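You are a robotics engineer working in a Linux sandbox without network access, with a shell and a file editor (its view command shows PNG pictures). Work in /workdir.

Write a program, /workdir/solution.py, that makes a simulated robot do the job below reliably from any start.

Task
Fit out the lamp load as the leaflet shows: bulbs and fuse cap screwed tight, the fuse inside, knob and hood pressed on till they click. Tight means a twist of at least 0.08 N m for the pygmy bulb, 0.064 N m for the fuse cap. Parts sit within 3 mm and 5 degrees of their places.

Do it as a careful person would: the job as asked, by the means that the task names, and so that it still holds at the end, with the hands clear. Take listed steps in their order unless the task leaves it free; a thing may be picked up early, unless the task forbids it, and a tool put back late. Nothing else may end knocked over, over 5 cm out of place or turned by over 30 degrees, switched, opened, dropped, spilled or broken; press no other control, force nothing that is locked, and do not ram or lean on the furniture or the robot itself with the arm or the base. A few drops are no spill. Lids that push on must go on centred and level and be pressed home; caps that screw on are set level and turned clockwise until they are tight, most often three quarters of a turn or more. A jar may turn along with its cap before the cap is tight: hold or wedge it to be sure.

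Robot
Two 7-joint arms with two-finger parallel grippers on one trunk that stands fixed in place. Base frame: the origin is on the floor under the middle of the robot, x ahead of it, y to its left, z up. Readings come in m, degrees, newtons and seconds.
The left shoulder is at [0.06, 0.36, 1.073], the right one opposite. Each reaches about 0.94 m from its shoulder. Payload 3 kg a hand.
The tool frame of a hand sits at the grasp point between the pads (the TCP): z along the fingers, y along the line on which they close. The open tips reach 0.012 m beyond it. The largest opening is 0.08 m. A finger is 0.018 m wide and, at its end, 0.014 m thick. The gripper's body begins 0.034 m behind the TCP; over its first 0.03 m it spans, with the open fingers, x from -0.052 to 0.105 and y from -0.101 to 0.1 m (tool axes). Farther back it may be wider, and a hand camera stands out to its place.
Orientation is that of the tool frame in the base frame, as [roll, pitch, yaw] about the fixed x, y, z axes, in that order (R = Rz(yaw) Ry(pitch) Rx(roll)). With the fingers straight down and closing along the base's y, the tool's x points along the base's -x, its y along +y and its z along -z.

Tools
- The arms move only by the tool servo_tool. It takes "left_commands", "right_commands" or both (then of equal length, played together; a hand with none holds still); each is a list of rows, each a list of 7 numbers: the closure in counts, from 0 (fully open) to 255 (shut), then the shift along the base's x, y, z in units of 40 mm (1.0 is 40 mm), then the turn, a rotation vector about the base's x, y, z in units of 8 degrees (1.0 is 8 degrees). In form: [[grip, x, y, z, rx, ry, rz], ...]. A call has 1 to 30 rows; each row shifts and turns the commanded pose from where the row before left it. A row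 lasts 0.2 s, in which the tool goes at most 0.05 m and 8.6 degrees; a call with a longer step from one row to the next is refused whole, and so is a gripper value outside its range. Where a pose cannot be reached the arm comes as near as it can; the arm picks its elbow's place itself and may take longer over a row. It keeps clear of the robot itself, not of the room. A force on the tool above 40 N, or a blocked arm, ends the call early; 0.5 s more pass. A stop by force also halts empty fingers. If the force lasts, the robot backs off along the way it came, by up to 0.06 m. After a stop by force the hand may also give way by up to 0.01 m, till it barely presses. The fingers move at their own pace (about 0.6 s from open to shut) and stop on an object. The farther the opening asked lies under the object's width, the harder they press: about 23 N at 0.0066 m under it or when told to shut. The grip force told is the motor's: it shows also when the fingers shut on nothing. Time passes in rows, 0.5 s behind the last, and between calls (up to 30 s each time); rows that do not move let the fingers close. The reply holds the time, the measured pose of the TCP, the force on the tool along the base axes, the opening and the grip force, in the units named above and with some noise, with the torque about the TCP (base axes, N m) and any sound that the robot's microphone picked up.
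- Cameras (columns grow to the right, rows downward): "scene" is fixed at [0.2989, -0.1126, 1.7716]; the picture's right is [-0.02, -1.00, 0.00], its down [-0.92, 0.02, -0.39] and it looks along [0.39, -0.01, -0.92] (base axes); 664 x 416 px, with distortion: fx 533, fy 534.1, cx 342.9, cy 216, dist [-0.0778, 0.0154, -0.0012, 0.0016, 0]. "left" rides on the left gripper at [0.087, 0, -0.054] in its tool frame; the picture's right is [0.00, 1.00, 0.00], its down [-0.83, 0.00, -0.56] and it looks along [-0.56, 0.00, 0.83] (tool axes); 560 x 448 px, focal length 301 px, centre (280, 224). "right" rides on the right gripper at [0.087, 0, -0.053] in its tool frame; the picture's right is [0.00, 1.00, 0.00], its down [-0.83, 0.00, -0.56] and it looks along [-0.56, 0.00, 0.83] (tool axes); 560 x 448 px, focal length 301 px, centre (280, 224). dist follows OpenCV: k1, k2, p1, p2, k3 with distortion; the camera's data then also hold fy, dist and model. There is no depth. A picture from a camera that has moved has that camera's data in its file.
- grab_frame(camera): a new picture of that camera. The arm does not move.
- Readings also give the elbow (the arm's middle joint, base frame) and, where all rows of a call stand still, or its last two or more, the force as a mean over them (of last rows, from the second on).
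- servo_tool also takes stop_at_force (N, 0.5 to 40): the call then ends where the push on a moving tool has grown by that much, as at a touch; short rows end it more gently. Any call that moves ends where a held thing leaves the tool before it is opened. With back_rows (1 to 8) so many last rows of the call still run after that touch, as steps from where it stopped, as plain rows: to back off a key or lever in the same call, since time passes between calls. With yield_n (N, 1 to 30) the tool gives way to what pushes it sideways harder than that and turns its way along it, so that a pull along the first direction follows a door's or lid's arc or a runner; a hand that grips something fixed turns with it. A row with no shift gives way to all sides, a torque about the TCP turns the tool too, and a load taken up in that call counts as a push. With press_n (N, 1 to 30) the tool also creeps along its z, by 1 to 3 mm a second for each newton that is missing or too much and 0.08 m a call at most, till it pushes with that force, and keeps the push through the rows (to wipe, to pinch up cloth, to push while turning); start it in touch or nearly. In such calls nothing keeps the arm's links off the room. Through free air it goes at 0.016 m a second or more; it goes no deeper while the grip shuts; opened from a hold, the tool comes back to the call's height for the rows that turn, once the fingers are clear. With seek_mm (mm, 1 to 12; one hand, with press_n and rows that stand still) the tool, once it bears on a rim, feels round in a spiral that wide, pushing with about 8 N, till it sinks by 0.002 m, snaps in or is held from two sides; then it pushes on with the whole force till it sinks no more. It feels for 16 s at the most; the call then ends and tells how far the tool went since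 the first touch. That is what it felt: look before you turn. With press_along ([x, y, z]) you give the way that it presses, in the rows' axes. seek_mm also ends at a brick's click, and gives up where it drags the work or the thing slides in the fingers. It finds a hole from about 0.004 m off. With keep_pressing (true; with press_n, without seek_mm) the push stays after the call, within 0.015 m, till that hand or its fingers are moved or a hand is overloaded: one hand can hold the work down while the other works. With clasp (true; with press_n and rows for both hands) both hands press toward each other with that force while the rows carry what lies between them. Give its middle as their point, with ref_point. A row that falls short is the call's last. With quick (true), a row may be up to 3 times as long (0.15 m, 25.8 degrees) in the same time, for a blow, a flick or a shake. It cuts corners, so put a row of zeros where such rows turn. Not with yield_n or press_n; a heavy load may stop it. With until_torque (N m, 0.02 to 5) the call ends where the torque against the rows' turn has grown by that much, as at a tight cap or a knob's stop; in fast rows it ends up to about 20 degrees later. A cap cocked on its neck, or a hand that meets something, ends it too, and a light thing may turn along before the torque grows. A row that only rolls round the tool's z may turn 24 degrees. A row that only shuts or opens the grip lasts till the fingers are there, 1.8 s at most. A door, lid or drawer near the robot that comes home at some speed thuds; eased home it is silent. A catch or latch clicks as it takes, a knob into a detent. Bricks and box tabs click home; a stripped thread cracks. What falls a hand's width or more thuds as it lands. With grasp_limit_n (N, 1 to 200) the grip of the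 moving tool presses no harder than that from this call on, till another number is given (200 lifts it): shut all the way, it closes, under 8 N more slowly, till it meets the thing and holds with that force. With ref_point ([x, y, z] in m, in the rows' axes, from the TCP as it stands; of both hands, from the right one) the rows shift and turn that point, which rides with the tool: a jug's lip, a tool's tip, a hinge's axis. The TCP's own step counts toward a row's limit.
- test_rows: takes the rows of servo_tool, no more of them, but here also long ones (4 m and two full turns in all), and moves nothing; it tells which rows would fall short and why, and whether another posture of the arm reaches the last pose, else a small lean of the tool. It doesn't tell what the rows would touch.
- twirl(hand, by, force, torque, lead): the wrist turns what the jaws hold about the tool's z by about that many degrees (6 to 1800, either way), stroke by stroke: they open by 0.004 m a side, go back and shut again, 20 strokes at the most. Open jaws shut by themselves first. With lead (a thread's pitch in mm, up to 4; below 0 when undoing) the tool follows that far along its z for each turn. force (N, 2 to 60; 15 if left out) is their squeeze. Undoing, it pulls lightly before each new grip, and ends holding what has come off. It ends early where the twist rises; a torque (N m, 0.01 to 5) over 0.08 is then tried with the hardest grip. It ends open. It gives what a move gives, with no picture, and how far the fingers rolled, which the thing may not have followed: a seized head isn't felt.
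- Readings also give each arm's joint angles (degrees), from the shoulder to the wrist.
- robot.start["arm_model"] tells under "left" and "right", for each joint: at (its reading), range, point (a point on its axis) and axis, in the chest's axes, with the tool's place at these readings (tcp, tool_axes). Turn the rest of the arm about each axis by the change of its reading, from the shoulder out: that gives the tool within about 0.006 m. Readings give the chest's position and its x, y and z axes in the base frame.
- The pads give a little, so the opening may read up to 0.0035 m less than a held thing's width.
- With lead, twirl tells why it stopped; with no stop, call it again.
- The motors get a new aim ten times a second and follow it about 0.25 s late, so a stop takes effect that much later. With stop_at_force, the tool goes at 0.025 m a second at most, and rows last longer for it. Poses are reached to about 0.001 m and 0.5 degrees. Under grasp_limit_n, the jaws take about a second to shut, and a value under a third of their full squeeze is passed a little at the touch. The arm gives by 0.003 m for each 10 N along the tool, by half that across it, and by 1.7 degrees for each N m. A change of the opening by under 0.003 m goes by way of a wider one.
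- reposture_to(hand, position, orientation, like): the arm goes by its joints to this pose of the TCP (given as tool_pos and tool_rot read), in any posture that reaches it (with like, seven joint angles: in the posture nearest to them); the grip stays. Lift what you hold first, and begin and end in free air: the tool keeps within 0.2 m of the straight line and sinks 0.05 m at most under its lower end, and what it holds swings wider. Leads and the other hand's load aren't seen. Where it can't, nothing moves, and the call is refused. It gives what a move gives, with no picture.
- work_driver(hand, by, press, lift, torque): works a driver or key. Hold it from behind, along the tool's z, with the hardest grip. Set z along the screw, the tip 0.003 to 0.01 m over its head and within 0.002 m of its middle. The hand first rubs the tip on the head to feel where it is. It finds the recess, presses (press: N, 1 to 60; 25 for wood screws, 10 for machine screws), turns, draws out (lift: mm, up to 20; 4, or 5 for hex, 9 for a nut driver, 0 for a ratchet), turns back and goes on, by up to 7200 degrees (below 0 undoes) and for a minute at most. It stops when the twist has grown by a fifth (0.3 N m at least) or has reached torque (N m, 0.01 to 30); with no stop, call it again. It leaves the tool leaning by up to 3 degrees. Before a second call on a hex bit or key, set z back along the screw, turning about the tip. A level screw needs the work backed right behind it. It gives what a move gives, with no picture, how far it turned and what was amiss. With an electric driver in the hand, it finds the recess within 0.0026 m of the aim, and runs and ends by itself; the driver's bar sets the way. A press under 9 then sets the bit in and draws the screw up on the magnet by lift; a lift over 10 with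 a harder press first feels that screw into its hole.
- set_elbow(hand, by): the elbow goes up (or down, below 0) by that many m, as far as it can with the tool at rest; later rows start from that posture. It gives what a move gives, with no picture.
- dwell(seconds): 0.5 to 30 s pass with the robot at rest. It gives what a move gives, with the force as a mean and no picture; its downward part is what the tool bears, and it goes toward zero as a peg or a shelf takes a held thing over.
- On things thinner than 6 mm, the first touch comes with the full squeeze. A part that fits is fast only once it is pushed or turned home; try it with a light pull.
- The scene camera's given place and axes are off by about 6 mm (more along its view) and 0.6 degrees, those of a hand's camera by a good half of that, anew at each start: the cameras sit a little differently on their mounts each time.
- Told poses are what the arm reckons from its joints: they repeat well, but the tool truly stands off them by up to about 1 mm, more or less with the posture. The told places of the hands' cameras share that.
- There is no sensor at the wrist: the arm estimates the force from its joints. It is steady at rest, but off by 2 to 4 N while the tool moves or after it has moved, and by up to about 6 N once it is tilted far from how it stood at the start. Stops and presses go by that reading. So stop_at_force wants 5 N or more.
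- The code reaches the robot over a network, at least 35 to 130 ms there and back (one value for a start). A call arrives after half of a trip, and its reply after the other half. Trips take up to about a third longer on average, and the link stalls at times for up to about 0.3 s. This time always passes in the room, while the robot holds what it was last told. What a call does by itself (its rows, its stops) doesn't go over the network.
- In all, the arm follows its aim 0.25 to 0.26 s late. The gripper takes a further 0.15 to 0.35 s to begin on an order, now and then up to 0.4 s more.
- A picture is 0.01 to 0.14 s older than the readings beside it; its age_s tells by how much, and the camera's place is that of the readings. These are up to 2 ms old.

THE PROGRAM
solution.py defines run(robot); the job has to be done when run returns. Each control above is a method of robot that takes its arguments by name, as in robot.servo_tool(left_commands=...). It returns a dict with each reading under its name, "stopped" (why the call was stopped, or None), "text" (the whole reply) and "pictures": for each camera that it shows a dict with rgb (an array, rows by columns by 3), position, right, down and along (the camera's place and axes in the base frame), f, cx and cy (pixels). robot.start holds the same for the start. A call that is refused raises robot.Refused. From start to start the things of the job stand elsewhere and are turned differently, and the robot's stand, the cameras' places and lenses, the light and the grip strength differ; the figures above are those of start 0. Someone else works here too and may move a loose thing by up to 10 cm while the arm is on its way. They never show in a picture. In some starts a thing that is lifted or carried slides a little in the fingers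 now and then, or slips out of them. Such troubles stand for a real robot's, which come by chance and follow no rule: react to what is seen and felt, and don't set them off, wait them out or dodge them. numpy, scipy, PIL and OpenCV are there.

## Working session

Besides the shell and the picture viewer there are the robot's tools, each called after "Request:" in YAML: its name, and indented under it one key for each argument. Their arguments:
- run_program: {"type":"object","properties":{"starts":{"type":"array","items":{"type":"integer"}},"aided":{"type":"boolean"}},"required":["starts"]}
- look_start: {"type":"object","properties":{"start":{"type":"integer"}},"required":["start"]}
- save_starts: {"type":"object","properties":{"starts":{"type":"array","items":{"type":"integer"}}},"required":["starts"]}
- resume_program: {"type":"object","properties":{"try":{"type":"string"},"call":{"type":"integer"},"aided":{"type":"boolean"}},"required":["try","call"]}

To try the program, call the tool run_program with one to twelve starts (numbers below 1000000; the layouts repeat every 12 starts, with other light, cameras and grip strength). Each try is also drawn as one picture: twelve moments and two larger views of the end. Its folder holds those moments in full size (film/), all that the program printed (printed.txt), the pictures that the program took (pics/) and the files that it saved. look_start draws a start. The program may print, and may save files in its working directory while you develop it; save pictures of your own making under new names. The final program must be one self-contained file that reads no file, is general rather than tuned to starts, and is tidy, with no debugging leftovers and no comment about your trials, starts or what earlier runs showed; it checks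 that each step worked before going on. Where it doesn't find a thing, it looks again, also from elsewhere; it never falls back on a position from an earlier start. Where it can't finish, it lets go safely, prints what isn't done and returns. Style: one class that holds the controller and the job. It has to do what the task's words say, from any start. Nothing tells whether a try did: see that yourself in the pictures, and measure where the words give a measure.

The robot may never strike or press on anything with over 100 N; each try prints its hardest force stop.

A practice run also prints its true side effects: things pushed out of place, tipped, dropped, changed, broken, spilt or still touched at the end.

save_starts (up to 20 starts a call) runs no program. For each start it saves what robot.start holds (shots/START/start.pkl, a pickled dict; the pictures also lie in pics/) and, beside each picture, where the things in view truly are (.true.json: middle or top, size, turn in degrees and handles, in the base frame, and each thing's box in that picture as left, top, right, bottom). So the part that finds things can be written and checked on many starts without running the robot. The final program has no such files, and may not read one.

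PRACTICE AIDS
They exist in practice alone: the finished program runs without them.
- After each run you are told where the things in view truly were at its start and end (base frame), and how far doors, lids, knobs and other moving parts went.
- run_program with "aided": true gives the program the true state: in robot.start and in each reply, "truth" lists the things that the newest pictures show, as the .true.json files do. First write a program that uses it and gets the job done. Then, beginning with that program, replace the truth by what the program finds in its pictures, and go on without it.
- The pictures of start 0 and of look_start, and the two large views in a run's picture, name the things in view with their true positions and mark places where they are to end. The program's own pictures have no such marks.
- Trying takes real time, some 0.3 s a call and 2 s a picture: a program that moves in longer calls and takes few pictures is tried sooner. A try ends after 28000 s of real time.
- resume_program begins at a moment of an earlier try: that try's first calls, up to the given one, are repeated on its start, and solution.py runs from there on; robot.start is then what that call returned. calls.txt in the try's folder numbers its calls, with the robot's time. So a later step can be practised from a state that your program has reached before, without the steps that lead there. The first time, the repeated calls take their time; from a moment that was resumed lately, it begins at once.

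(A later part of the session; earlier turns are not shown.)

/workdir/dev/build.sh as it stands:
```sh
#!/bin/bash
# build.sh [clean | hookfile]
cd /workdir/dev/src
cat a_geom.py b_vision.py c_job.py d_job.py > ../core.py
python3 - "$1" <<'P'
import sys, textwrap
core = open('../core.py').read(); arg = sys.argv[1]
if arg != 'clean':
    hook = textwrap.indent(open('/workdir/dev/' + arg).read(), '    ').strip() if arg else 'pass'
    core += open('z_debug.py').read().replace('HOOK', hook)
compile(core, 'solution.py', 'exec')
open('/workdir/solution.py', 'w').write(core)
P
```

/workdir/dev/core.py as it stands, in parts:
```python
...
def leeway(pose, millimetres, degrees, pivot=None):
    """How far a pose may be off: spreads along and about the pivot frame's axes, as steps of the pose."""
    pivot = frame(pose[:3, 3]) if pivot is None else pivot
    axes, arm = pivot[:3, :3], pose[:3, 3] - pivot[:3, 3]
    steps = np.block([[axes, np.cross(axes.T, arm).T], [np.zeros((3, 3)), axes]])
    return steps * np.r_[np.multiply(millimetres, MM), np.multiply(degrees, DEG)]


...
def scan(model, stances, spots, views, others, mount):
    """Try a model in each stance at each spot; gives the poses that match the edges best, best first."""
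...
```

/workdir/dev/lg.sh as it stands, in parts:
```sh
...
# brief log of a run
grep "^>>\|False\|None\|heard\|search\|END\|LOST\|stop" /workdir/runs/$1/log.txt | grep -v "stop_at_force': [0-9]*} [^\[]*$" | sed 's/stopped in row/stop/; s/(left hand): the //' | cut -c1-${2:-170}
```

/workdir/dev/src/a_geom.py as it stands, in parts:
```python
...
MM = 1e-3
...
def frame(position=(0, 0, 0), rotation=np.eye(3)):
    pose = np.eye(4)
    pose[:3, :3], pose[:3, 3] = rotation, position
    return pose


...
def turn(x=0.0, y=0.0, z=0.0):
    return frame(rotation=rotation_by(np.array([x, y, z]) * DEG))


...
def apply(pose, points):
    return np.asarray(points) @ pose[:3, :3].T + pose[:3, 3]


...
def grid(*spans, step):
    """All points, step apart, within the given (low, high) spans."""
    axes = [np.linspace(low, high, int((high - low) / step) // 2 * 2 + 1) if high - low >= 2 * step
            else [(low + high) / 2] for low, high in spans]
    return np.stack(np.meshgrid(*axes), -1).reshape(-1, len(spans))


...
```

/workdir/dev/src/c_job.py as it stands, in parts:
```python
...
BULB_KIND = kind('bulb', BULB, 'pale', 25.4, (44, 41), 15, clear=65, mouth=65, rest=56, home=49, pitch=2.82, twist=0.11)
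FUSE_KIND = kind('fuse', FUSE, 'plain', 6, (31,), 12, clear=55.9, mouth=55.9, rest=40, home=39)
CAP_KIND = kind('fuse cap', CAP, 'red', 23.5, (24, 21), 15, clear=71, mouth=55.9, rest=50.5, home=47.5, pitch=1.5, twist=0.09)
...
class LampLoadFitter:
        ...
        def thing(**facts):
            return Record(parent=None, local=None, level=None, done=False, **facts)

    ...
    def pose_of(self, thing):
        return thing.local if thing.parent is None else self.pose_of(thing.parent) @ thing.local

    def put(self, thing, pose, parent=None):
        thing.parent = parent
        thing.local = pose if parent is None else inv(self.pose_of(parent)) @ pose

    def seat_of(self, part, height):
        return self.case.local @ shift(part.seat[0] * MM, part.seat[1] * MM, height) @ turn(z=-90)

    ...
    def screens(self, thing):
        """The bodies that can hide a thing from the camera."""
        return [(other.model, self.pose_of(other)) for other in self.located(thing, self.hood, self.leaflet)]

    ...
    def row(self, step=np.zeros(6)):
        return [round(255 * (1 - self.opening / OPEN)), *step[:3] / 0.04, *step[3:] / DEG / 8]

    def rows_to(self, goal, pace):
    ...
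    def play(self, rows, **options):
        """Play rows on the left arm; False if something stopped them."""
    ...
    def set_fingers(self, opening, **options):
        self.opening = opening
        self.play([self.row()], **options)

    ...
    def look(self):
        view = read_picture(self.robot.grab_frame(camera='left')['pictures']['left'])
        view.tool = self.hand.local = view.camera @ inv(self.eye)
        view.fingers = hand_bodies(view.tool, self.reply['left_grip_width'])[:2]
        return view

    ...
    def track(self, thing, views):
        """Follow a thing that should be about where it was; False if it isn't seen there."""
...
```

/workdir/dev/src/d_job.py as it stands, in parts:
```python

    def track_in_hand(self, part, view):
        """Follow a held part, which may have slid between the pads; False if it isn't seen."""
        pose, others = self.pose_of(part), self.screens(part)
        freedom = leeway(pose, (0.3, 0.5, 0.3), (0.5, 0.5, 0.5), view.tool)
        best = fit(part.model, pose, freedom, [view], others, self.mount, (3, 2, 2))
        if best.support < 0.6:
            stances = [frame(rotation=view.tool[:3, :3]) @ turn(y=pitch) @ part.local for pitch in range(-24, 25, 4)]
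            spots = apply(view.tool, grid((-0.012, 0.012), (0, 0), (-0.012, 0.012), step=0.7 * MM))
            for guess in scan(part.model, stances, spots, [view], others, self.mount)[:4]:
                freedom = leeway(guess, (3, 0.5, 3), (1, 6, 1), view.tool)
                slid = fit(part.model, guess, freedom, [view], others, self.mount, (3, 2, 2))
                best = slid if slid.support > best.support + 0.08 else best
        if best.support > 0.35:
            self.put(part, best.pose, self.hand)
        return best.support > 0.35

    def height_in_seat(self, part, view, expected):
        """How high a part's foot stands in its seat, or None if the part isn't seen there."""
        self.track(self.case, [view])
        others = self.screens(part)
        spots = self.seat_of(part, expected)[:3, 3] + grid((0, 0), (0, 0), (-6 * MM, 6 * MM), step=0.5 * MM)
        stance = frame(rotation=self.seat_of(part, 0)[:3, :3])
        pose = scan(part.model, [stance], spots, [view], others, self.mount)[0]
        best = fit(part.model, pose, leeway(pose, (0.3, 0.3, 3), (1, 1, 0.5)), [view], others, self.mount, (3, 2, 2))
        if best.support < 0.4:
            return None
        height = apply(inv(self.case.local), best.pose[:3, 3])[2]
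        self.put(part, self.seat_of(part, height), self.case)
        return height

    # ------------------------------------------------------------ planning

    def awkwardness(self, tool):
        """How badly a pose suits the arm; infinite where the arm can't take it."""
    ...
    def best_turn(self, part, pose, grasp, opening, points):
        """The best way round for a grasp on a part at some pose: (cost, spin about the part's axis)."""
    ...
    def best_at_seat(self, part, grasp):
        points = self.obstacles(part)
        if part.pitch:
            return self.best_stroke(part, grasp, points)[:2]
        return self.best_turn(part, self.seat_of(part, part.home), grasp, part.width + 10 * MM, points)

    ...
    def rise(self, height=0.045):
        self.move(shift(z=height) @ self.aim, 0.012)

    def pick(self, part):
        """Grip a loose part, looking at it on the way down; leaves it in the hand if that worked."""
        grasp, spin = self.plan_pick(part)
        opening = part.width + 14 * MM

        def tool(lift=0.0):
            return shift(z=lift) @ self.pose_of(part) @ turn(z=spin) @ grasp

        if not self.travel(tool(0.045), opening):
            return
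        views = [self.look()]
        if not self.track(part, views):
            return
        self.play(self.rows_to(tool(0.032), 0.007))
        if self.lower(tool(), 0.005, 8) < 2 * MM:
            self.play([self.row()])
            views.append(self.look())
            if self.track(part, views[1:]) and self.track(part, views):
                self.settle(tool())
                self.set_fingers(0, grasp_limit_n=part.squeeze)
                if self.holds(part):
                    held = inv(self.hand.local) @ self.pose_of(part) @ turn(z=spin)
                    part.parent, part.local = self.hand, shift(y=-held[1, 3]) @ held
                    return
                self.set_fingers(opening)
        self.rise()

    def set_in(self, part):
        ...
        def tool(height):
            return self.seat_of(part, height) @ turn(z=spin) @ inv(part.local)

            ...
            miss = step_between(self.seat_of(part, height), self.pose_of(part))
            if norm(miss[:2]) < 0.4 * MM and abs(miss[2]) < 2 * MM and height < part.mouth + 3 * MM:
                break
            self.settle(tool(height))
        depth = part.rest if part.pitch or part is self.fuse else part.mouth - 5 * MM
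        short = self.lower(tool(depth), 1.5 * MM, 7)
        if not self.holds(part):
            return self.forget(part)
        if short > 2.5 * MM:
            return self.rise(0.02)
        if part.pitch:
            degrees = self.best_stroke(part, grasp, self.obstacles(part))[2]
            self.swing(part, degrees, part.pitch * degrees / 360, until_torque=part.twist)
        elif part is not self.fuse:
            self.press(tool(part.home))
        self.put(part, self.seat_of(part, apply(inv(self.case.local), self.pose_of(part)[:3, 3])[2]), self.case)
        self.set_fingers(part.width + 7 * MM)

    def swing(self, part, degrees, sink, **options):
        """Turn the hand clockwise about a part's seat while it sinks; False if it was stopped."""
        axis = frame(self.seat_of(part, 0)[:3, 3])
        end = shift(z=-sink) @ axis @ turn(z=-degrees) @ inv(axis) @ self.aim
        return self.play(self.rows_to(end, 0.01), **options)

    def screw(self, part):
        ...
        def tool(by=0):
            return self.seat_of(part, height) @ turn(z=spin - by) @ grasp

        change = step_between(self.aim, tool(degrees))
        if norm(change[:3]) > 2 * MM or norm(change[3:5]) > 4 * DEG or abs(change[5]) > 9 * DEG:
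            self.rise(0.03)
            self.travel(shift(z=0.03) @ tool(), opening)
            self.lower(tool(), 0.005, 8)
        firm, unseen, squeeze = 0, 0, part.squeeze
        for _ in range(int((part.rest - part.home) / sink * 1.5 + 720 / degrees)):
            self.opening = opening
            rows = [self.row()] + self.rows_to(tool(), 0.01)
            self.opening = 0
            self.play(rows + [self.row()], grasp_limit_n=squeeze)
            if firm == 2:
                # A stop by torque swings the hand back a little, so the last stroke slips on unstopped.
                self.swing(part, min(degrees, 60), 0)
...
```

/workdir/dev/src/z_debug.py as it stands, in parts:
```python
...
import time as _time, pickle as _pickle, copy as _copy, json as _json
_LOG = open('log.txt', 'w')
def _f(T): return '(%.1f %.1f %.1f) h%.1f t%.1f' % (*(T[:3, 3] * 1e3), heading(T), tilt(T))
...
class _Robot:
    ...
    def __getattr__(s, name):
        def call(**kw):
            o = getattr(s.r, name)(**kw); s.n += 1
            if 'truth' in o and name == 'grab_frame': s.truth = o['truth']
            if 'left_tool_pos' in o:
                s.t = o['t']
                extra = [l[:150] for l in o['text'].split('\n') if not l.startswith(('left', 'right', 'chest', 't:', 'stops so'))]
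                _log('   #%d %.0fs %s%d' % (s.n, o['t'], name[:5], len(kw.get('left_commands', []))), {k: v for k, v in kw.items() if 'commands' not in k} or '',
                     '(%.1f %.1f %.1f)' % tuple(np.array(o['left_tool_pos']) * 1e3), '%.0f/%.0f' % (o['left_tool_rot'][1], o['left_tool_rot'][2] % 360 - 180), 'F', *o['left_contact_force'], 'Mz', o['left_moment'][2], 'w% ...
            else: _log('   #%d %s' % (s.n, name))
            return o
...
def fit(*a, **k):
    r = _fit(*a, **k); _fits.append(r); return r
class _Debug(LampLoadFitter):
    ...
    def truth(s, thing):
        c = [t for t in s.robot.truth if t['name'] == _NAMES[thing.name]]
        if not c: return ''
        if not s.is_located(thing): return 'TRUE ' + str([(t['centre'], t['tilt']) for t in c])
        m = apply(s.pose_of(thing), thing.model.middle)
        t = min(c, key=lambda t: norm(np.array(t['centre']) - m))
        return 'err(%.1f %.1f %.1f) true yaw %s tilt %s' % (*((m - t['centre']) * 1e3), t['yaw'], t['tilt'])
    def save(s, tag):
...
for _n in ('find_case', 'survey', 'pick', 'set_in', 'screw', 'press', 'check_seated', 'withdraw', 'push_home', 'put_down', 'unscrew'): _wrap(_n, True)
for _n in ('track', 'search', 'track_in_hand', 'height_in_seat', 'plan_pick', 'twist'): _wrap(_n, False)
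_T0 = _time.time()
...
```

```bash
cd /workdir/dev; for i in 2 4; do echo == $i; tail -22 ../runs/016_start$i/log.txt | sed 's/stopped in row/stop/; s/(left hand): the //' | cut -c1-190; done; echo == 1; sed -n '/>> pick fuse/,$p' ../runs/016_start1/log.txt | head -62 | cut -c1-200
```

```text
== 2
   #77 172s servo8 {'stop_at_force': 7} (818.1 104.1 839.4) 20/30 F 1.2 -1.1 2.5 Mz -0.02 w25.0 12.5 off 0.0 0.0 0.7|0.1 0.3 0.1 ["stop 8 force on the tool changed by as much as was asked; t
   #78 172s servo1 {'stop_at_force': 7} (818.0 104.2 839.4) 20/29 F 0.5 -0.5 4.5 Mz -0.07 w25.0 12.5 off -0.1 0.1 0.7|-0.2 0.1 -0.4 
   #79 175s servo12 {'until_torque': 0.11} (817.6 103.0 838.1) 20/-67 F 1.9 -3.1 0.9 Mz 0.04 w25.0 12.3 off -0.1 -1.0 0.2|-0.2 0.3 -0.4 
   #80 176s servo1  (817.9 104.7 838.1) 20/-67 F 0.9 -0.8 0.8 Mz 0.04 w32.0 0.0 off 0.2 0.7 0.2|-0.2 0.3 -0.4 
>> screw bulb #80 176s wall 290
   #81 182s servo14 {'grasp_limit_n': 15} (818.6 104.5 837.9) 20/30 F 0.9 0.2 -1.1 Mz -0.08 w25.4 12.2 off 0.7 0.2 -0.4|-0.1 -0.3 0.0 
   #82 185s servo12 {'until_torque': 0.11} (817.8 102.6 837.0) 20/-67 F -1.7 0.5 0.5 Mz 0.12 w25.4 11.8 off -0.1 -1.6 -0.5|-0.2 0.3 -0.8 ['stop 12 torque grew by the amount asked; the comman
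   #83 grab_frame
 track case -> True 0.98/603 0.98/603 (795.5 59.8 738.6) h-0.3 t0.2  err(0.5 0.7 0.4) true yaw -90.0 tilt 0 
 height_in_seat bulb -> 54.72 0.98/603 0.98/603 0.85/91 (817.8 103.5 793.5) h-90.3 t0.2  err(0.8 0.4 -0.6) true yaw 121.0 tilt 0 
   #84 190s servo14 {'grasp_limit_n': np.int64(15)} (817.3 103.6 837.1) 20/30 F 0.6 -0.9 -1.2 Mz -0.07 w25.4 12.5 off -0.5 0.2 -0.4|0.0 -0.3 0.1 
   #85 193s servo12 {'until_torque': 0.11} (817.7 103.7 836.0) 20/-67 F -1.0 -1.2 0.4 Mz 0.14 w25.4 12.2 off 0.2 -0.0 -0.7|0.1 0.1 -0.3 ['stop 12 torque grew by the amount asked; the command
   #86 grab_frame
 track case -> True 0.98/596 0.98/596 (795.6 60.0 738.5) h-0.3 t0.2  err(0.6 0.9 0.3) true yaw -90.0 tilt 0 
 height_in_seat bulb -> 53.95 0.98/596 0.98/596 0.87/92 (817.8 103.7 792.6) h-90.3 t0.2  err(0.8 0.6 -1.5) true yaw 25.0 tilt 0 
   #87 199s servo14 {'grasp_limit_n': np.int64(15)} (817.9 103.9 836.5) 20/30 F 0.4 -0.2 0.3 Mz -0.07 w25.2 12.4 off 0.1 0.3 -0.1|-0.2 0.0 0.2 
   #88 201s servo8  (817.8 103.7 836.0) 20/-30 F 0.1 0.7 1.0 Mz 0.09 w25.2 12.4 off 0.2 -0.1 -0.6|-0.0 -0.1 -0.1 
   #89 202s servo1  (817.5 103.7 837.4) 20/-30 F -0.1 0.0 0.4 Mz -0.07 w32.2 0.0 off -0.1 -0.1 0.8|-0.0 -0.1 -0.1 
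   #90 204s servo5  (817.1 103.8 881.7) 20/-30 F 0.7 0.3 -2.0 Mz -0.1 w32.2 0.0 off -0.5 0.0 0.1|-0.0 -0.1 -0.0 
>> withdraw  #90 204s wall 335
   #91 206s servo10  (559.4 209.9 1043.2) -0/0 F 0.1 -1.3 0.0 Mz 0.02 w79.7 0.1 off -0.7 0.1 0.3|-0.1 0.1 0.0 
END 206s wall 338 [np.True_, np.False_, False, False, False, False, False]
== 4
   #32 69s servo12 {'until_torque': 0.11} (817.5 17.4 839.5) 20/-74 F -2.7 0.0 1.3 Mz 0.2 w25.2 15.4 off -0.6 0.3 0.7|0.2 0.0 0.2 
   #33 70s servo1  (817.5 17.3 839.4) 20/-74 F -1.4 0.8 0.7 Mz 0.22 w32.4 0.1 off -0.6 0.2 0.6|0.2 0.0 0.2 
>> screw bulb #33 70s wall 129
   #34 75s servo14 {'grasp_limit_n': 15} (817.5 17.0 840.1) 20/22 F -2.1 0.6 -0.2 Mz 0.16 w25.2 14.3 off -0.5 -0.3 -0.1|-0.3 0.1 -0.2 
   #35 78s servo12 {'until_torque': 0.11} (817.8 17.1 839.8) 20/-74 F -3.4 -0.5 1.0 Mz 0.09 w25.2 14.6 off -0.6 0.3 0.4|-0.0 0.4 -0.0 
   #36 84s servo14 {'grasp_limit_n': 15} (817.7 17.1 839.3) 20/22 F -3.8 -0.5 1.0 Mz 0.03 w25.0 14.7 off -0.3 -0.2 -0.1|-0.0 0.4 -0.0 
   #37 87s servo12 {'until_torque': 0.11} (817.7 17.2 838.2) 20/-74 F -1.2 -0.3 0.3 Mz 0.21 w25.0 14.5 off -0.7 0.4 -0.4|0.1 0.2 0.2 ['stop 12 torque grew by the amount asked; the commanded 
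   #38 grab_frame
 track case -> True 0.98/566 0.98/566 (795.3 60.3 740.3) h0.2 t0.0  err(0.3 0.3 2.1) true yaw -90.0 tilt 0 
 height_in_seat bulb -> 54.11 0.98/566 0.98/566 0.92/88 (817.4 16.4 794.4) h-89.8 t0.0  err(0.4 0.4 0.3) true yaw 4.0 tilt 0 
   #39 92s servo14 {'grasp_limit_n': np.int64(15)} (816.9 16.4 838.5) 20/22 F -6.7 3.6 1.6 Mz 0.07 w25.2 14.1 off -0.5 -0.0 0.1|0.1 -0.1 -0.0 
   #40 96s servo12 {'until_torque': 0.11} (817.4 17.7 838.0) 20/-74 F -2.4 0.7 0.5 Mz 0.34 w25.2 14.8 off 0.0 1.3 0.4|0.0 0.0 0.2 ['stop 12 torque grew by the amount asked; the commanded pos
   #41 grab_frame
 track case -> True 0.98/565 0.98/565 (795.7 60.3 740.1) h0.2 t0.0  err(0.7 0.3 1.9) true yaw -90.0 tilt 0 
 height_in_seat bulb -> 53.44 0.98/565 0.98/565 0.92/88 (817.8 16.4 793.5) h-89.8 t0.0  err(0.8 0.3 0.5) true yaw -94.0 tilt 0 
   #42 101s servo14 {'grasp_limit_n': np.int64(15)} (817.6 16.9 837.4) 20/22 F -4.4 3.5 0.9 Mz 0.06 w25.2 14.0 off -0.2 0.6 -0.1|-0.0 0.0 0.0 
   #43 103s servo8  (817.7 17.1 836.9) 20/-38 F -3.1 4.9 -0.4 Mz 0.03 w25.2 15.1 off 0.0 0.7 -0.6|-0.0 -0.0 -0.4 
   #44 105s servo1  (817.7 17.1 836.9) 20/-38 F -1.9 0.4 0.1 Mz 0.17 w32.4 0.0 off 0.0 0.7 -0.6|-0.0 -0.0 -0.5 
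   #45 106s servo5  (817.8 16.4 882.3) 20/-38 F -1.7 -0.3 0.3 Mz 0.08 w32.4 0.0 off 0.1 -0.0 -0.2|-0.0 -0.0 0.0 
>> withdraw  #45 106s wall 180
   #46 109s servo11  (559.8 209.8 1042.9) 0/-0 F -1.8 1.1 0.3 Mz 0.13 w79.9 0.1 off -0.1 -0.3 -0.3|0.0 0.0 -0.1 
END 109s wall 183 [np.False_, False, False, False, False, False, False]
== 1
>> pick fuse #207 442s wall 684
 plan_pick fuse ->   (874.3 192.9 744.5) h-0.1 t0.2  err(-1.8 -1.1 0.2) true yaw -97.0 tilt 0 
   #208 446s servo11  (874.0 192.8 820.6) 15/10 F 0.2 -0.3 0.8 Mz 0.16 w20.1 0.1 off -0.2 -0.1 0.1|0.1 0.3 0.2 
   #209 grab_frame
 track fuse -> True 0.67/38 0.84/36 (876.9 193.7 744.6) h-0.1 t0.0  err(0.9 -0.3 0.3) true yaw -97.0 tilt 0 
   #210 447s servo2  (876.8 194.5 807.1) 15/10 F 0.5 -0.2 1.1 Mz 0.36 w20.1 0.0 off -0.1 0.8 -0.5|0.2 0.2 0.2 
   #211 449s servo7 {'stop_at_force': 8} (877.3 193.6 775.7) 15/10 F 0.8 -0.4 -0.6 Mz 0.38 w20.1 0.1 off 0.4 -0.1 0.1|0.2 0.1 0.2 
   #212 449s servo1  (877.3 193.6 775.8) 15/10 F 0.8 -0.1 -0.8 Mz 0.38 w20.1 0.1 off 0.4 -0.1 0.2|0.2 0.1 0.2 
   #213 grab_frame
 track fuse -> True 0.78/54 0.78/55 (877.3 194.0 744.6) h-0.1 t0.0  err(1.3 0.0 0.3) true yaw -97.0 tilt 0 
 track fuse -> True 0.82/91 0.82/91 (876.7 193.9 744.7) h-0.0 t0.0  err(0.7 -0.1 0.4) true yaw -97.0 tilt 0 
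   #214 450s servo2  (877.3 193.6 775.8) 15/10 F 0.5 0.3 -1.0 Mz 0.35 w20.1 0.0 off 0.6 -0.3 0.1|0.2 0.1 0.2 
   #215 451s servo2  (876.7 194.5 775.8) 15/10 F 0.3 -0.4 1.1 Mz 0.32 w20.1 0.1 off 0.0 0.6 0.1|-0.3 -0.1 0.3 
   #216 452s servo2  (876.8 193.6 775.3) 15/10 F 0.3 -1.4 1.9 Mz 0.38 w20.1 0.0 off 0.1 -0.3 -0.4|-0.3 -0.1 0.2 
   #217 455s servo1 {'grasp_limit_n': 12} (877.0 193.4 775.9) 15/10 F -0.5 -0.2 1.0 Mz 0.24 w5.8 14.2 off 0.3 -0.5 0.2|0.2 0.1 0.2 
>> set_in fuse #217 455s wall 699
   #218 459s servo17  (767.7 115.1 839.1) 15/-22 F 1.2 -0.5 0.4 Mz 0.08 w5.8 11.5 off -0.4 -0.7 -0.1|-0.2 -0.0 -0.0 
   #219 grab_frame
 track_in_hand fuse -> True 0.56/46 0.94/50 0.86/49 0.94/48 0.98/50 (769.4 114.0 803.9) h-22.2 t7.1 inhand (7.2 -0.2 34.8) h0.0 t157.9 err(5.2 -1.6 -2.6) true yaw -128.0 tilt 0 
 track case -> True 0.81/527 0.81/528 (795.8 57.4 740.3) h-2.3 t0.1  err(0.8 0.4 2.1) true yaw -92.0 tilt 0 
>> set_in fuse #219 459s wall 706
   #220 461s servo8  (762.8 118.0 843.2) 22/-12 F 1.8 -1.4 0.3 Mz 0.16 w5.8 12.4 off -0.1 0.2 0.0|0.0 -0.0 -0.0 
   #221 grab_frame
 track_in_hand fuse -> True 0.72/50 (769.0 116.7 808.4) h-12.3 t0.2 inhand (7.2 -0.0 34.8) h0.1 t157.9 err(6.0 -0.4 -1.9) true yaw -118.0 tilt 7 
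 track case -> True 0.81/582 0.81/582 (795.8 57.6 740.7) h-2.2 t0.2  err(0.9 0.6 2.5) true yaw -92.0 tilt 0 
   #222 462s servo3  (763.0 118.0 835.6) 22/-12 F 2.2 -0.7 -0.3 Mz 0.21 w5.8 12.4 off 0.0 0.2 -0.2|0.1 -0.2 -0.1 
   #223 grab_frame
 track_in_hand fuse -> True 0.83/50 (769.1 116.7 801.1) h-12.3 t0.2 inhand (7.1 -0.1 34.9) h0.1 t157.9 err(6.0 -0.4 -1.2) true yaw -118.0 tilt 7 
 track case -> True 0.78/553 0.78/553 (795.6 57.8 740.8) h-2.2 t0.1  err(0.7 0.7 2.6) true yaw -92.0 tilt 0 
   #224 465s servo14 {'stop_at_force': 7} (762.9 118.0 830.7) 22/-12 F 0.3 -1.5 0.0 Mz 0.22 w5.8 11.9 off 0.2 -0.1 14.7|0.2 -0.2 -0.1 ["stopped in row 8 (left hand): the force on the tool changed by a
   #225 466s servo10 {'stop_at_force': 7} (763.1 117.9 830.7) 22/-12 F 0.6 -2.1 0.3 Mz 0.24 w5.8 12.2 off 0.4 -0.2 14.8|0.2 -0.1 -0.1 ["stopped in row 4 (left hand): the force on the tool changed by a
   #226 467s servo3  (762.8 118.0 850.4) 22/-12 F 1.3 -2.0 -0.1 Mz 0.03 w5.8 12.0 off -0.3 0.1 -0.3|-0.0 -0.1 -0.0 
>> set_in fuse #226 467s wall 722
   #227 469s servo3  (762.6 118.0 843.8) 22/-12 F 0.4 -0.2 -1.1 Mz 0.22 w5.8 11.8 off -0.1 -0.1 0.0|-0.1 0.3 0.4 
   #228 grab_frame
 track_in_hand fuse -> True 0.79/50 (768.3 116.7 809.0) h-11.8 t0.3 inhand (7.1 0.0 34.9) h0.2 t158.0 err(5.4 -0.4 -1.3) true yaw -117.0 tilt 6 
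 track case -> True 0.81/583 0.81/583 (795.6 57.7 740.6) h-2.2 t0.2  err(0.7 0.7 2.4) true yaw -92.0 tilt 0 
   #229 470s servo4  (762.6 118.0 835.2) 22/-12 F 0.0 -0.5 0.3 Mz 0.3 w5.8 12.2 off -0.1 -0.1 -0.4|0.1 0.2 0.5 
   #230 grab_frame
 track_in_hand fuse -> True 0.89/50 (768.8 116.7 800.4) h-11.8 t0.3 inhand (7.1 -0.1 34.9) h0.2 t158.0 err(5.8 -0.3 -1.9) true yaw -117.0 tilt 6 
 track case -> True 0.76/550 0.76/550 (795.9 57.7 740.7) h-2.3 t0.1  err(1.0 0.7 2.5) true yaw -92.0 tilt 0 
   #231 471s servo2  (762.6 117.9 833.9) 22/-12 F 0.6 -0.8 0.9 Mz 0.36 w5.8 12.0 off -0.5 -0.4 -0.2|0.1 0.2 0.5 
   #232 472s servo2  (762.6 118.1 833.9) 22/-12 F 1.1 -0.2 0.3 Mz 0.23 w5.8 11.9 off -0.5 -0.1 -0.3|-0.3 -0.1 -0.1 
   #233 grab_frame
 track_in_hand fuse -> True 0.84/50 (768.9 116.5 799.1) h-12.3 t0.2 inhand (7.1 -0.1 34.9) h0.2 t158.0 err(5.9 -0.4 -1.2) true yaw -118.0 tilt 6 
 track case -> True 0.77/550 0.77/550 (795.8 57.9 740.7) h-2.3 t0.1  err(0.9 0.9 2.5) true yaw -92.0 tilt 0 
   #234 473s servo2  (762.6 118.1 833.9) 22/-12 F 0.9 -0.8 0.1 Mz 0.25 w5.8 12.2 off -0.4 -0.4 -0.3|-0.3 -0.2 -0.0 
   #235 474s servo2  (762.6 118.1 833.9) 22/-12 F 0.7 -0.8 0.2 Mz 0.24 w5.8 12.2 off -0.4 -0.4 -0.3|-0.3 -0.2 -0.0 
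   #236 475s servo2  (763.6 118.7 833.6) 22/-12 F 1.1 -0.8 1.1 Mz 0.13 w5.8 12.0 off 0.6 0.3 -0.7|0.2 0.2 0.0 
   #237 grab_frame
 track_in_hand fuse -> True 0.90/50 (769.6 117.0 798.8) h-12.3 t0.4 inhand (7.1 -0.1 34.9) h0.3 t158.0 err(5.6 -1.1 -1.5) true yaw -118.0 tilt 6 
 track case -> True 0.77/554 0.77/554 (795.9 57.6 740.5) h-2.2 t0.1  err(0.9 0.5 2.3) true yaw -92.0 tilt 0 
   #238 476s servo2  (763.7 118.7 833.7) 22/-12 F 1.7 -1.1 0.8 Mz 0.13 w5.8 11.7 off 0.8 0.7 -0.4|0.2 0.2 -0.1 
   #239 477s servo2  (762.8 118.3 834.1) 22/-12 F 2.0 -1.4 -0.5 Mz 0.11 w5.8 12.5 off -0.2 0.2 0.0|0.2 0.2 -0.1 
   #240 479s servo13 {'stop_at_force': 7} (762.7 118.2 830.5) 22/-12 F 1.2 0.3 1.6 Mz 0.22 w5.8 12.3 off -0.2 0.1 14.8|0.2 0.2 -0.1 ["stopped in row 6 (left hand): the force on the tool changed by as 
   #241 480s servo10 {'stop_at_force': 7} (762.8 118.1 830.5) 22/-12 F 2.3 0.5 0.3 Mz 0.22 w5.8 11.9 off -0.1 0.0 14.8|-0.2 -0.1 -0.1 ["stopped in row 4 (left hand): the force on the tool changed by a
   #242 482s servo3  (762.6 118.6 850.3) 22/-12 F 1.1 -1.0 -0.9 Mz 0.09 w5.8 11.8 off -0.2 0.5 -0.2|0.0 0.0 0.0 
>> set_in fuse #242 482s wall 748
   #243 483s servo3  (762.3 118.6 843.3) 22/-12 F 0.0 0.2 1.4 Mz 0.31 w5.8 12.0 off -0.7 0.6 -0.3|0.2 0.1 -0.1 
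   #244 grab_frame
 track_in_hand fuse -> True 0.84/50 (768.6 116.8 808.5) h-12.3 t0.3 inhand (7.0 -0.0 34.9) h0.3 t158.0 err(5.6 -1.3 -1.8) true yaw -118.0 tilt 5 
 track case -> True 0.82/579 0.82/579 (795.8 57.5 740.6) h-2.2 t0.1  err(0.9 0.5 2.4) true yaw -92.0 tilt 0 
```

```bash
cd /workdir/dev; grep -h "track_in_hand" ../runs/016_start*/log.txt | grep -v fuse | awk '{print $2, $5, $6}' | tr '\n' ';'; echo; python3 - <<'P'
p='src/d_job.py'; s=open(p).read()
a=s.index("    def track_in_hand("); b=s.index("    def height_in_seat(")
s=s[:a]+'''    def track_in_hand(self, part, view):
        """Follow a held part between the pads; False if it isn't seen.

        One view tells little of its depth, so a slide straight down is preferred to any other.
        """
        pose, others = self.pose_of(part), self.screens(part)
        spots = pose[:3, 3] + grid((0, 0), (0, 0), (-0.014, 0.004), step=0.4 * MM)
        guess = scan(part.model, [frame(rotation=pose[:3, :3])], spots, [view], others, self.mount)[0]
        best = max((fit(part.model, start, leeway(start, (0.3, 0.3, 2), (0.5, 0.5, 0.5)), [view], others,
                        self.mount, (3, 2, 2)) for start in (pose, guess)), key=lambda result: result.support)
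        if best.support < 0.75:
            stances = [frame(rotation=view.tool[:3, :3]) @ turn(y=pitch) @ part.local for pitch in range(-24, 25, 4)]
            spots = apply(view.tool, grid((-0.012, 0.012), (0, 0), (-0.012, 0.012), step=0.7 * MM))
            for guess in scan(part.model, stances, spots, [view], others, self.mount)[:4]:
                freedom = leeway(guess, (3, 0.5, 3), (1, 6, 1), view.tool)
                slid = fit(part.model, guess, freedom, [view], others, self.mount, (3, 2, 2))
                best = slid if slid.support > best.support + 0.15 else best
        if best.support > 0.35:
            self.put(part, best.pose, self.hand)
        return best.support > 0.35

    def track_on_rim(self, part):
        """Correct a held part's pose while its foot stands on the rim of its seat, which tells its depth."""
        view = self.look()
        if self.track_in_hand(part, view) and self.track(self.case, [view]):
            pose, ray = self.pose_of(part), self.pose_of(part)[:3, 3] - (view.camera @ self.mount)[:3, 3]
            pose = frame(ray * (self.seat_of(part, part.mouth)[2, 3] - pose[2, 3]) / ray[2]) @ pose
            freedom = leeway(pose, (2, 2, 0.1), (8, 8, 8))
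            best = fit(part.model, pose, freedom, [view], self.screens(part), self.mount, (6, 4, 3, 2, 2))
            if best.support > 0.6:
                self.put(part, best.pose, self.hand)

'''+s[b:]
s=s.replace("""        if short > 2.5 * MM:
            return self.rise(0.02)
""","""        if short > 2.5 * MM:
            if part is self.fuse:
                self.track_on_rim(part)
            return self.rise(0.02)
""")
s=s.replace("self.swing(part, degrees, part.pitch * degrees / 360, until_torque=part.twist)","self.swing(part, degrees, part.pitch * degrees / 360)")
s=s.replace("return self.best_turn(part, self.seat_of(part, part.home), grasp, part.width + 10 * MM, points)","return self.best_turn(part, self.seat_of(part, part.rest), grasp, part.width + 10 * MM, points)")
a=s.index("        firm, unseen, squeeze"); b=s.index("        self.set_fingers(opening)\n        self.rise()\n        if not part.done")
s=s[:a]+"""        def stroke(by, sink=0.0, **options):
            self.opening = opening
            rows = [self.row()] + self.rows_to(tool(), 0.01)
            self.opening = 0
            self.play(rows + [self.row()], grasp_limit_n=squeeze)
            return self.swing(part, by, sink, **options)

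        squeeze = part.squeeze
        while height is not None and height > part.home + 0.8 * MM:
            before = height
            for _ in range(min(int(np.ceil((height - part.home) / sink)), 300 // degrees)):
                stroke(degrees, sink)
                height = max(height - sink, part.home)
            expected, height = height, self.height_in_seat(part, self.look(), height)
            if height is not None and height > part.home + 1.5 * MM and height > (before + expected) / 2:
                height = None
        while height is not None and squeeze < 24 and not part.done:
            for _ in range(int(np.ceil(max(height - part.home + 0.4 * MM, 0) / sink))):
                stroke(degrees)
            part.done = not stroke(min(degrees, 40), until_torque=part.twist)
            # A stop by torque swings the hand back a little, so the last stroke slips on unstopped.
            stroke(min(degrees, 60))
            height, squeeze = self.height_in_seat(part, self.look(), part.home), squeeze + 2
            part.done &= height is not None and height < part.home + 0.8 * MM
"""+s[b:]
open(p,'w').write(s)
p='src/c_job.py'; s=open(p).read()
s=s.replace("rest=40, home=39)","rest=45, home=39)")
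open(p,'w').write(s)
p='src/z_debug.py'; s=open(p).read()
s=s.replace("""        return 'err(%.1f %.1f %.1f) true yaw %s tilt %s' % (*((m - t['centre']) * 1e3), t['yaw'], t['tilt'])""",
"""        return 'err(%.1f %.1f %.1f) true yaw %s tilt %s' % (*((m - t['centre']) * 1e3), t['yaw'], t['tilt']) + (' rel(%.1f %.1f %.1f)' % tuple((t['centre'] - s.hand.local[:3, 3]) * 1e3) if thing.parent is s.hand else '')""")
s=s.replace("if 'truth' in o and name == 'grab_frame': s.truth = o['truth']","if 'truth' in o and name == 'grab_frame': s.truth = o['truth']; print(_json.dumps([s.n, s.truth]), file=_TR, flush=True)")
s=s.replace("_LOG = open('log.txt', 'w')","_LOG = open('log.txt', 'w'); _TR = open('truth.jsonl', 'w')")
s=s.replace("'plan_pick', 'twist')","'plan_pick', 'track_on_rim')")
open(p,'w').write(s)
P
cat > h_noscrew.py <<'P'
def _skip(part): job.set_fingers(part.width + 7 * MM); job.rise(); part.done = True
job.screw = _skip
P
./build.sh h_noscrew.py; sed -i '/j.bulbs.sort/d; /zip(j.bulbs, SOCKETS)/d' t6.py; (python3 t6.py 1 2 3 4 5 6 > /tmp/a.txt & python3 t6.py 7 8 9 10 11 > /tmp/b.txt; wait); cat /tmp/a.txt /tmp/b.txt
```

```text
bulb 0.90/109 (815.9;bulb 0.87/126 (817.4;bulb 0.82/126 (817.7;bulb 0.81/126 (817.3;bulb 0.94/111 (816.8;bulb 0.86/111 (817.6;bulb 0.82/116 (817.7;bulb 0.80/121 (817.2;bulb 0.79/109 (816.3;bulb 0.80/109 (817.5;bulb 0.75/118 (817.1;bulb 0.76/121 (818.2;bulb 0.93/113 (817.4;bulb 0.91/114 (817.7;bulb 0.96/113 (817.6;bulb 0.89/113 (817.4;bulb 0.88/114 (817.4;bulb 0.88/114 (817.4;bulb 0.94/107 (817.3;bulb 0.95/107 (818.2;bulb 0.93/107 (818.3;bulb 0.92/106 (819.5;bulb 0.95/106 (818.9;bulb 0.92/106 (818.6;bulb 0.92/109 (817.6;bulb 0.85/109 (817.7;bulb 0.91/109 (818.6;bulb 0.89/108 (817.9;bulb 0.92/113 (817.1;bulb 0.95/113 (817.1;bulb 0.95/113 (817.4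;bulb 0.94/113 (817.4;
1 24.3s case 0.3; rack 0.6; hood 1.4; leaflet (805.8 -175.5 741.8) yaw 0.04 t 0.60; bulb 1.1; bulb 0.8; bulb 1.6; fuse 1.7; fuse cap 0.7; knob 0.8; 
   bulb L20 z44 x0 h-10 c0.0>((22), 96) c1.4 0.7s| bulb L20 z44 x0 h-10 c0.0>((30), 96) c1.3 1.2s| bulb L20 z44 x0 h-30 c0.0>((-38), 52) c2.5 0.8s| fuse L15 z31 x0 h-0 c0.4>(-20,) c0.0 0.2s|  cap L20 z24 x0 h-20 c0.0>((26), 96) c1.3 1.3s| knob L15 z19 x0 h-20 c0.1>(-10,) c0.1 0.7s| hood L30 z70 x-15 h5 c0.0>(-90,) c1.6 0.1s| 
2 23.3s case 0.8; rack 0.8; hood 0.7; leaflet (805.7 -174.7 740.0) yaw -0.12  0.60; bulb 0.7; bulb 1.2; bulb 0.9; fuse 1.3; fuse cap 0.2; knob 0.9; 
   bulb L20 z44 x0 h-10 c0.0>((22), 96) c1.4 0.7s| bulb L20 z44 x0 h-10 c0.0>((30), 96) c1.3 1.2s| bulb L20 z44 x0 h-10 c0.0>((-38), 52) c2.5 0.6s| fuse L15 z31 x0 h-10 c0.3>(-20,) c0.0 0.2s|  cap L20 z24 x0 h-50 c0.0>((26), 96) c1.3 1.4s| knob L15 z19 x0 h-30 c0.2>(-10,) c0.1 0.9s| hood L30 z70 x-15 h-4 c0.0>(-90,) c1.6 0.1s| 
3 24.5s case 1.0; rack 0.5; hood 1.5; leaflet (778.4 -170.5 741.3) yaw -1.06  0.59; bulb 1.0; bulb 0.5; bulb 0.8; fuse 0.5; fuse cap 1.7; knob 1.4; 
   bulb L20 z44 x0 h-10 c0.0>((22), 96) c1.4 0.8s| bulb L20 z44 x0 h-10 c0.0>((30), 96) c1.3 1.3s| bulb L20 z44 x0 h-40 c0.0>((-38), 52) c2.5 0.8s| fuse L25 z31 x0 h-10 c0.9>(-30,) c0.3 0.2s|  cap L20 z24 x0 h-30 c0.0>((26), 96) c1.3 1.4s| knob L15 z19 x0 h-30 c0.2>(-10,) c0.1 1.0s| hood L30 z70 x-15 h7 c0.0>(-90,) c1.6 0.1s| 
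4 27.4s case 1.2; rack 0.9; hood 1.8; leaflet (812.5 -174.1 741.7) yaw 1.07 t 0.58; bulb 0.9; bulb 0.6; bulb 1.0; fuse 0.7; fuse cap 0.6; knob 2.1; 
   bulb L20 z44 x0 h-10 c0.0>((22), 96) c1.4 0.8s| bulb L20 z44 x0 h-10 c0.0>((30), 96) c1.3 1.3s| bulb L20 z44 x0 h-10 c0.0>((-38), 52) c2.5 0.7s| fuse L10 z31 x0 h-30 c0.2>(-20,) c0.0 0.3s|  cap L20 z24 x0 h-20 c0.0>((26), 96) c1.3 1.4s| knob L15 z19 x0 h-30 c0.1>(-10,) c0.2 0.8s| hood L30 z70 x-15 h-9 c0.0>(-90,) c1.6 0.2s| 
5 24.2s case 0.2; rack 0.9; hood 0.9; leaflet (804.4 -175.4 740.7) yaw -0.31  0.61; bulb 0.9; bulb 0.8; bulb 0.8; fuse 0.8; fuse cap 0.1; knob 0.1; 
   bulb L20 z44 x0 h-10 c0.0>((22), 96) c1.4 0.8s| bulb L20 z44 x0 h-10 c0.0>((30), 96) c1.3 1.3s| bulb L20 z44 x0 h-10 c0.0>((-38), 52) c2.5 0.7s| fuse L25 z31 x0 h0 c0.6>(-30,) c0.3 0.1s|  cap L20 z24 x0 h-20 c0.0>((26), 96) c1.3 1.3s| knob L15 z19 x0 h-20 c0.1>(-10,) c0.1 0.7s| hood L30 z70 x-25 h9 c0.0>(-90,) c1.6 0.1s| 
6 27.3s case 0.6; rack 0.7; hood 0.8; leaflet (804.0 -174.6 739.8) yaw -0.19  0.61; bulb 1.4; bulb 1.0; bulb 0.8; fuse 5.5; fuse cap 0.5; knob 1.0; 
   bulb L20 z44 x0 h-10 c0.0>((22), 96) c1.4 0.9s| bulb L20 z44 x0 h-10 c0.0>((30), 96) c1.3 1.4s| bulb L20 z44 x0 h-10 c0.0>((-38), 52) c2.5 0.8s| fuse L10 z31 x0 h0 c0.3>(-20,) c0.0 0.5s|  cap L20 z24 x0 h-20 c0.0>((26), 96) c1.3 1.5s| knob L15 z19 x0 h-30 c0.0>(-10,) c0.1 0.7s| hood L30 z70 x-15 h-12 c0.0>(-90,) c1.6 0.2s| 
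7 27.6s case 1.0; rack 1.4; hood 1.4; leaflet (815.7 -175.9 740.7) yaw 0.13 t 0.56; bulb 0.5; bulb 1.0; bulb 1.2; fuse 0.9; fuse cap 1.1; knob 1.4; 
   bulb L20 z44 x0 h-10 c0.0>((22), 96) c1.4 0.8s| bulb L20 z44 x0 h-10 c0.0>((30), 96) c1.3 1.2s| bulb L20 z44 x0 h-10 c0.0>((-38), 52) c2.5 0.7s| fuse L15 z31 x0 h-30 c0.3>(-20,) c0.0 0.3s|  cap L20 z24 x0 h-30 c0.0>((26), 96) c1.3 1.3s| knob L15 z19 x0 h-30 c0.1>(-10,) c0.1 0.7s| hood L30 z70 x-25 h-11 c0.0>(-90,) c1.6 0.1s| 
8 27.3s case 0.4; rack 0.2; hood 0.2; leaflet (845.6 -170.2 740.4) yaw -2.68  0.69; bulb 0.3; bulb 0.5; bulb 0.2; fuse 0.4; fuse cap 0.1; knob 0.4; 
   bulb L20 z44 x0 h-10 c0.0>((22), 96) c1.4 0.8s| bulb L20 z44 x0 h-10 c0.0>((30), 96) c1.3 1.1s| bulb L20 z44 x0 h-10 c0.0>((-38), 52) c2.5 0.7s| fuse L15 z31 x0 h-10 c0.4>(-20,) c0.0 0.3s|  cap L20 z24 x0 h-20 c0.0>((26), 96) c1.3 1.2s| knob L15 z19 x0 h-30 c0.1>(-10,) c0.1 0.7s| hood L30 z70 x-15 h-0 c0.0>(-90,) c1.6 0.1s| 
9 23.7s case 0.1; rack 0.9; hood 0.6; leaflet (809.1 -179.3 739.8) yaw -0.10  0.54; bulb 0.6; bulb 1.0; bulb 0.8; fuse 0.6; fuse cap 0.6; knob 0.2; 
   bulb L20 z44 x0 h-10 c0.0>((22), 96) c1.4 0.8s| bulb L20 z44 x0 h-10 c0.0>((30), 96) c1.3 1.2s| bulb L20 z44 x0 h-10 c0.0>((-38), 52) c2.5 0.7s| fuse L10 z31 x0 h-10 c0.3>(-20,) c0.0 0.3s|  cap L20 z24 x0 h-20 c0.0>((26), 96) c1.3 1.3s| knob L15 z19 x0 h-30 c0.1>(-10,) c0.1 0.7s| hood L30 z70 x-15 h-8 c0.0>(-90,) c1.6 0.1s| 
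10 26.7s case 0.4; rack 1.4; hood 0.3; leaflet (719.2 -169.7 738.8) yaw -0.28  0.59; bulb 0.5; bulb 0.7; bulb 1.4; fuse 0.4; fuse cap 0.9; knob 0.7; 
   bulb L20 z44 x0 h-10 c0.0>((22), 96) c1.4 0.8s| bulb L20 z44 x0 h-10 c0.0>((30), 96) c1.3 1.2s| bulb L25 z44 x0 h-10 c0.0>((-38), 56) c2.4 0.7s| fuse L15 z31 x0 h-40 c0.4>(-20,) c0.0 0.3s|  cap L20 z24 x0 h-21 c0.0>((26), 96) c1.3 1.4s| knob L15 z19 x0 h-30 c0.2>(-10,) c0.1 0.7s| hood L30 z70 x-55 h-1 c0.0>(-90,) c1.5 0.1s| 
11 28.4s case 0.8; rack 1.5; hood 1.5; leaflet (767.9 -179.9 740.5) yaw 1.70 t 0.58; bulb 0.8; bulb 0.8; bulb 1.1; fuse 1.4; fuse cap 0.7; knob 0.8; 
   bulb L20 z44 x0 h-10 c0.0>((22), 96) c1.4 0.7s| bulb L20 z44 x0 h-10 c0.0>((30), 96) c1.3 1.2s| bulb L20 z44 x0 h-10 c0.0>((-38), 52) c2.5 0.7s| fuse L10 z31 x0 h-40 c0.2>(-20,) c0.0 0.3s|  cap L20 z24 x0 h-20 c0.0>((26), 96) c1.3 1.4s| knob L15 z19 x0 h-20 c0.1>(-10,) c0.1 0.6s| hood L30 z70 x-35 h6 c0.0>(-90,) c1.5 0.1s| 
```

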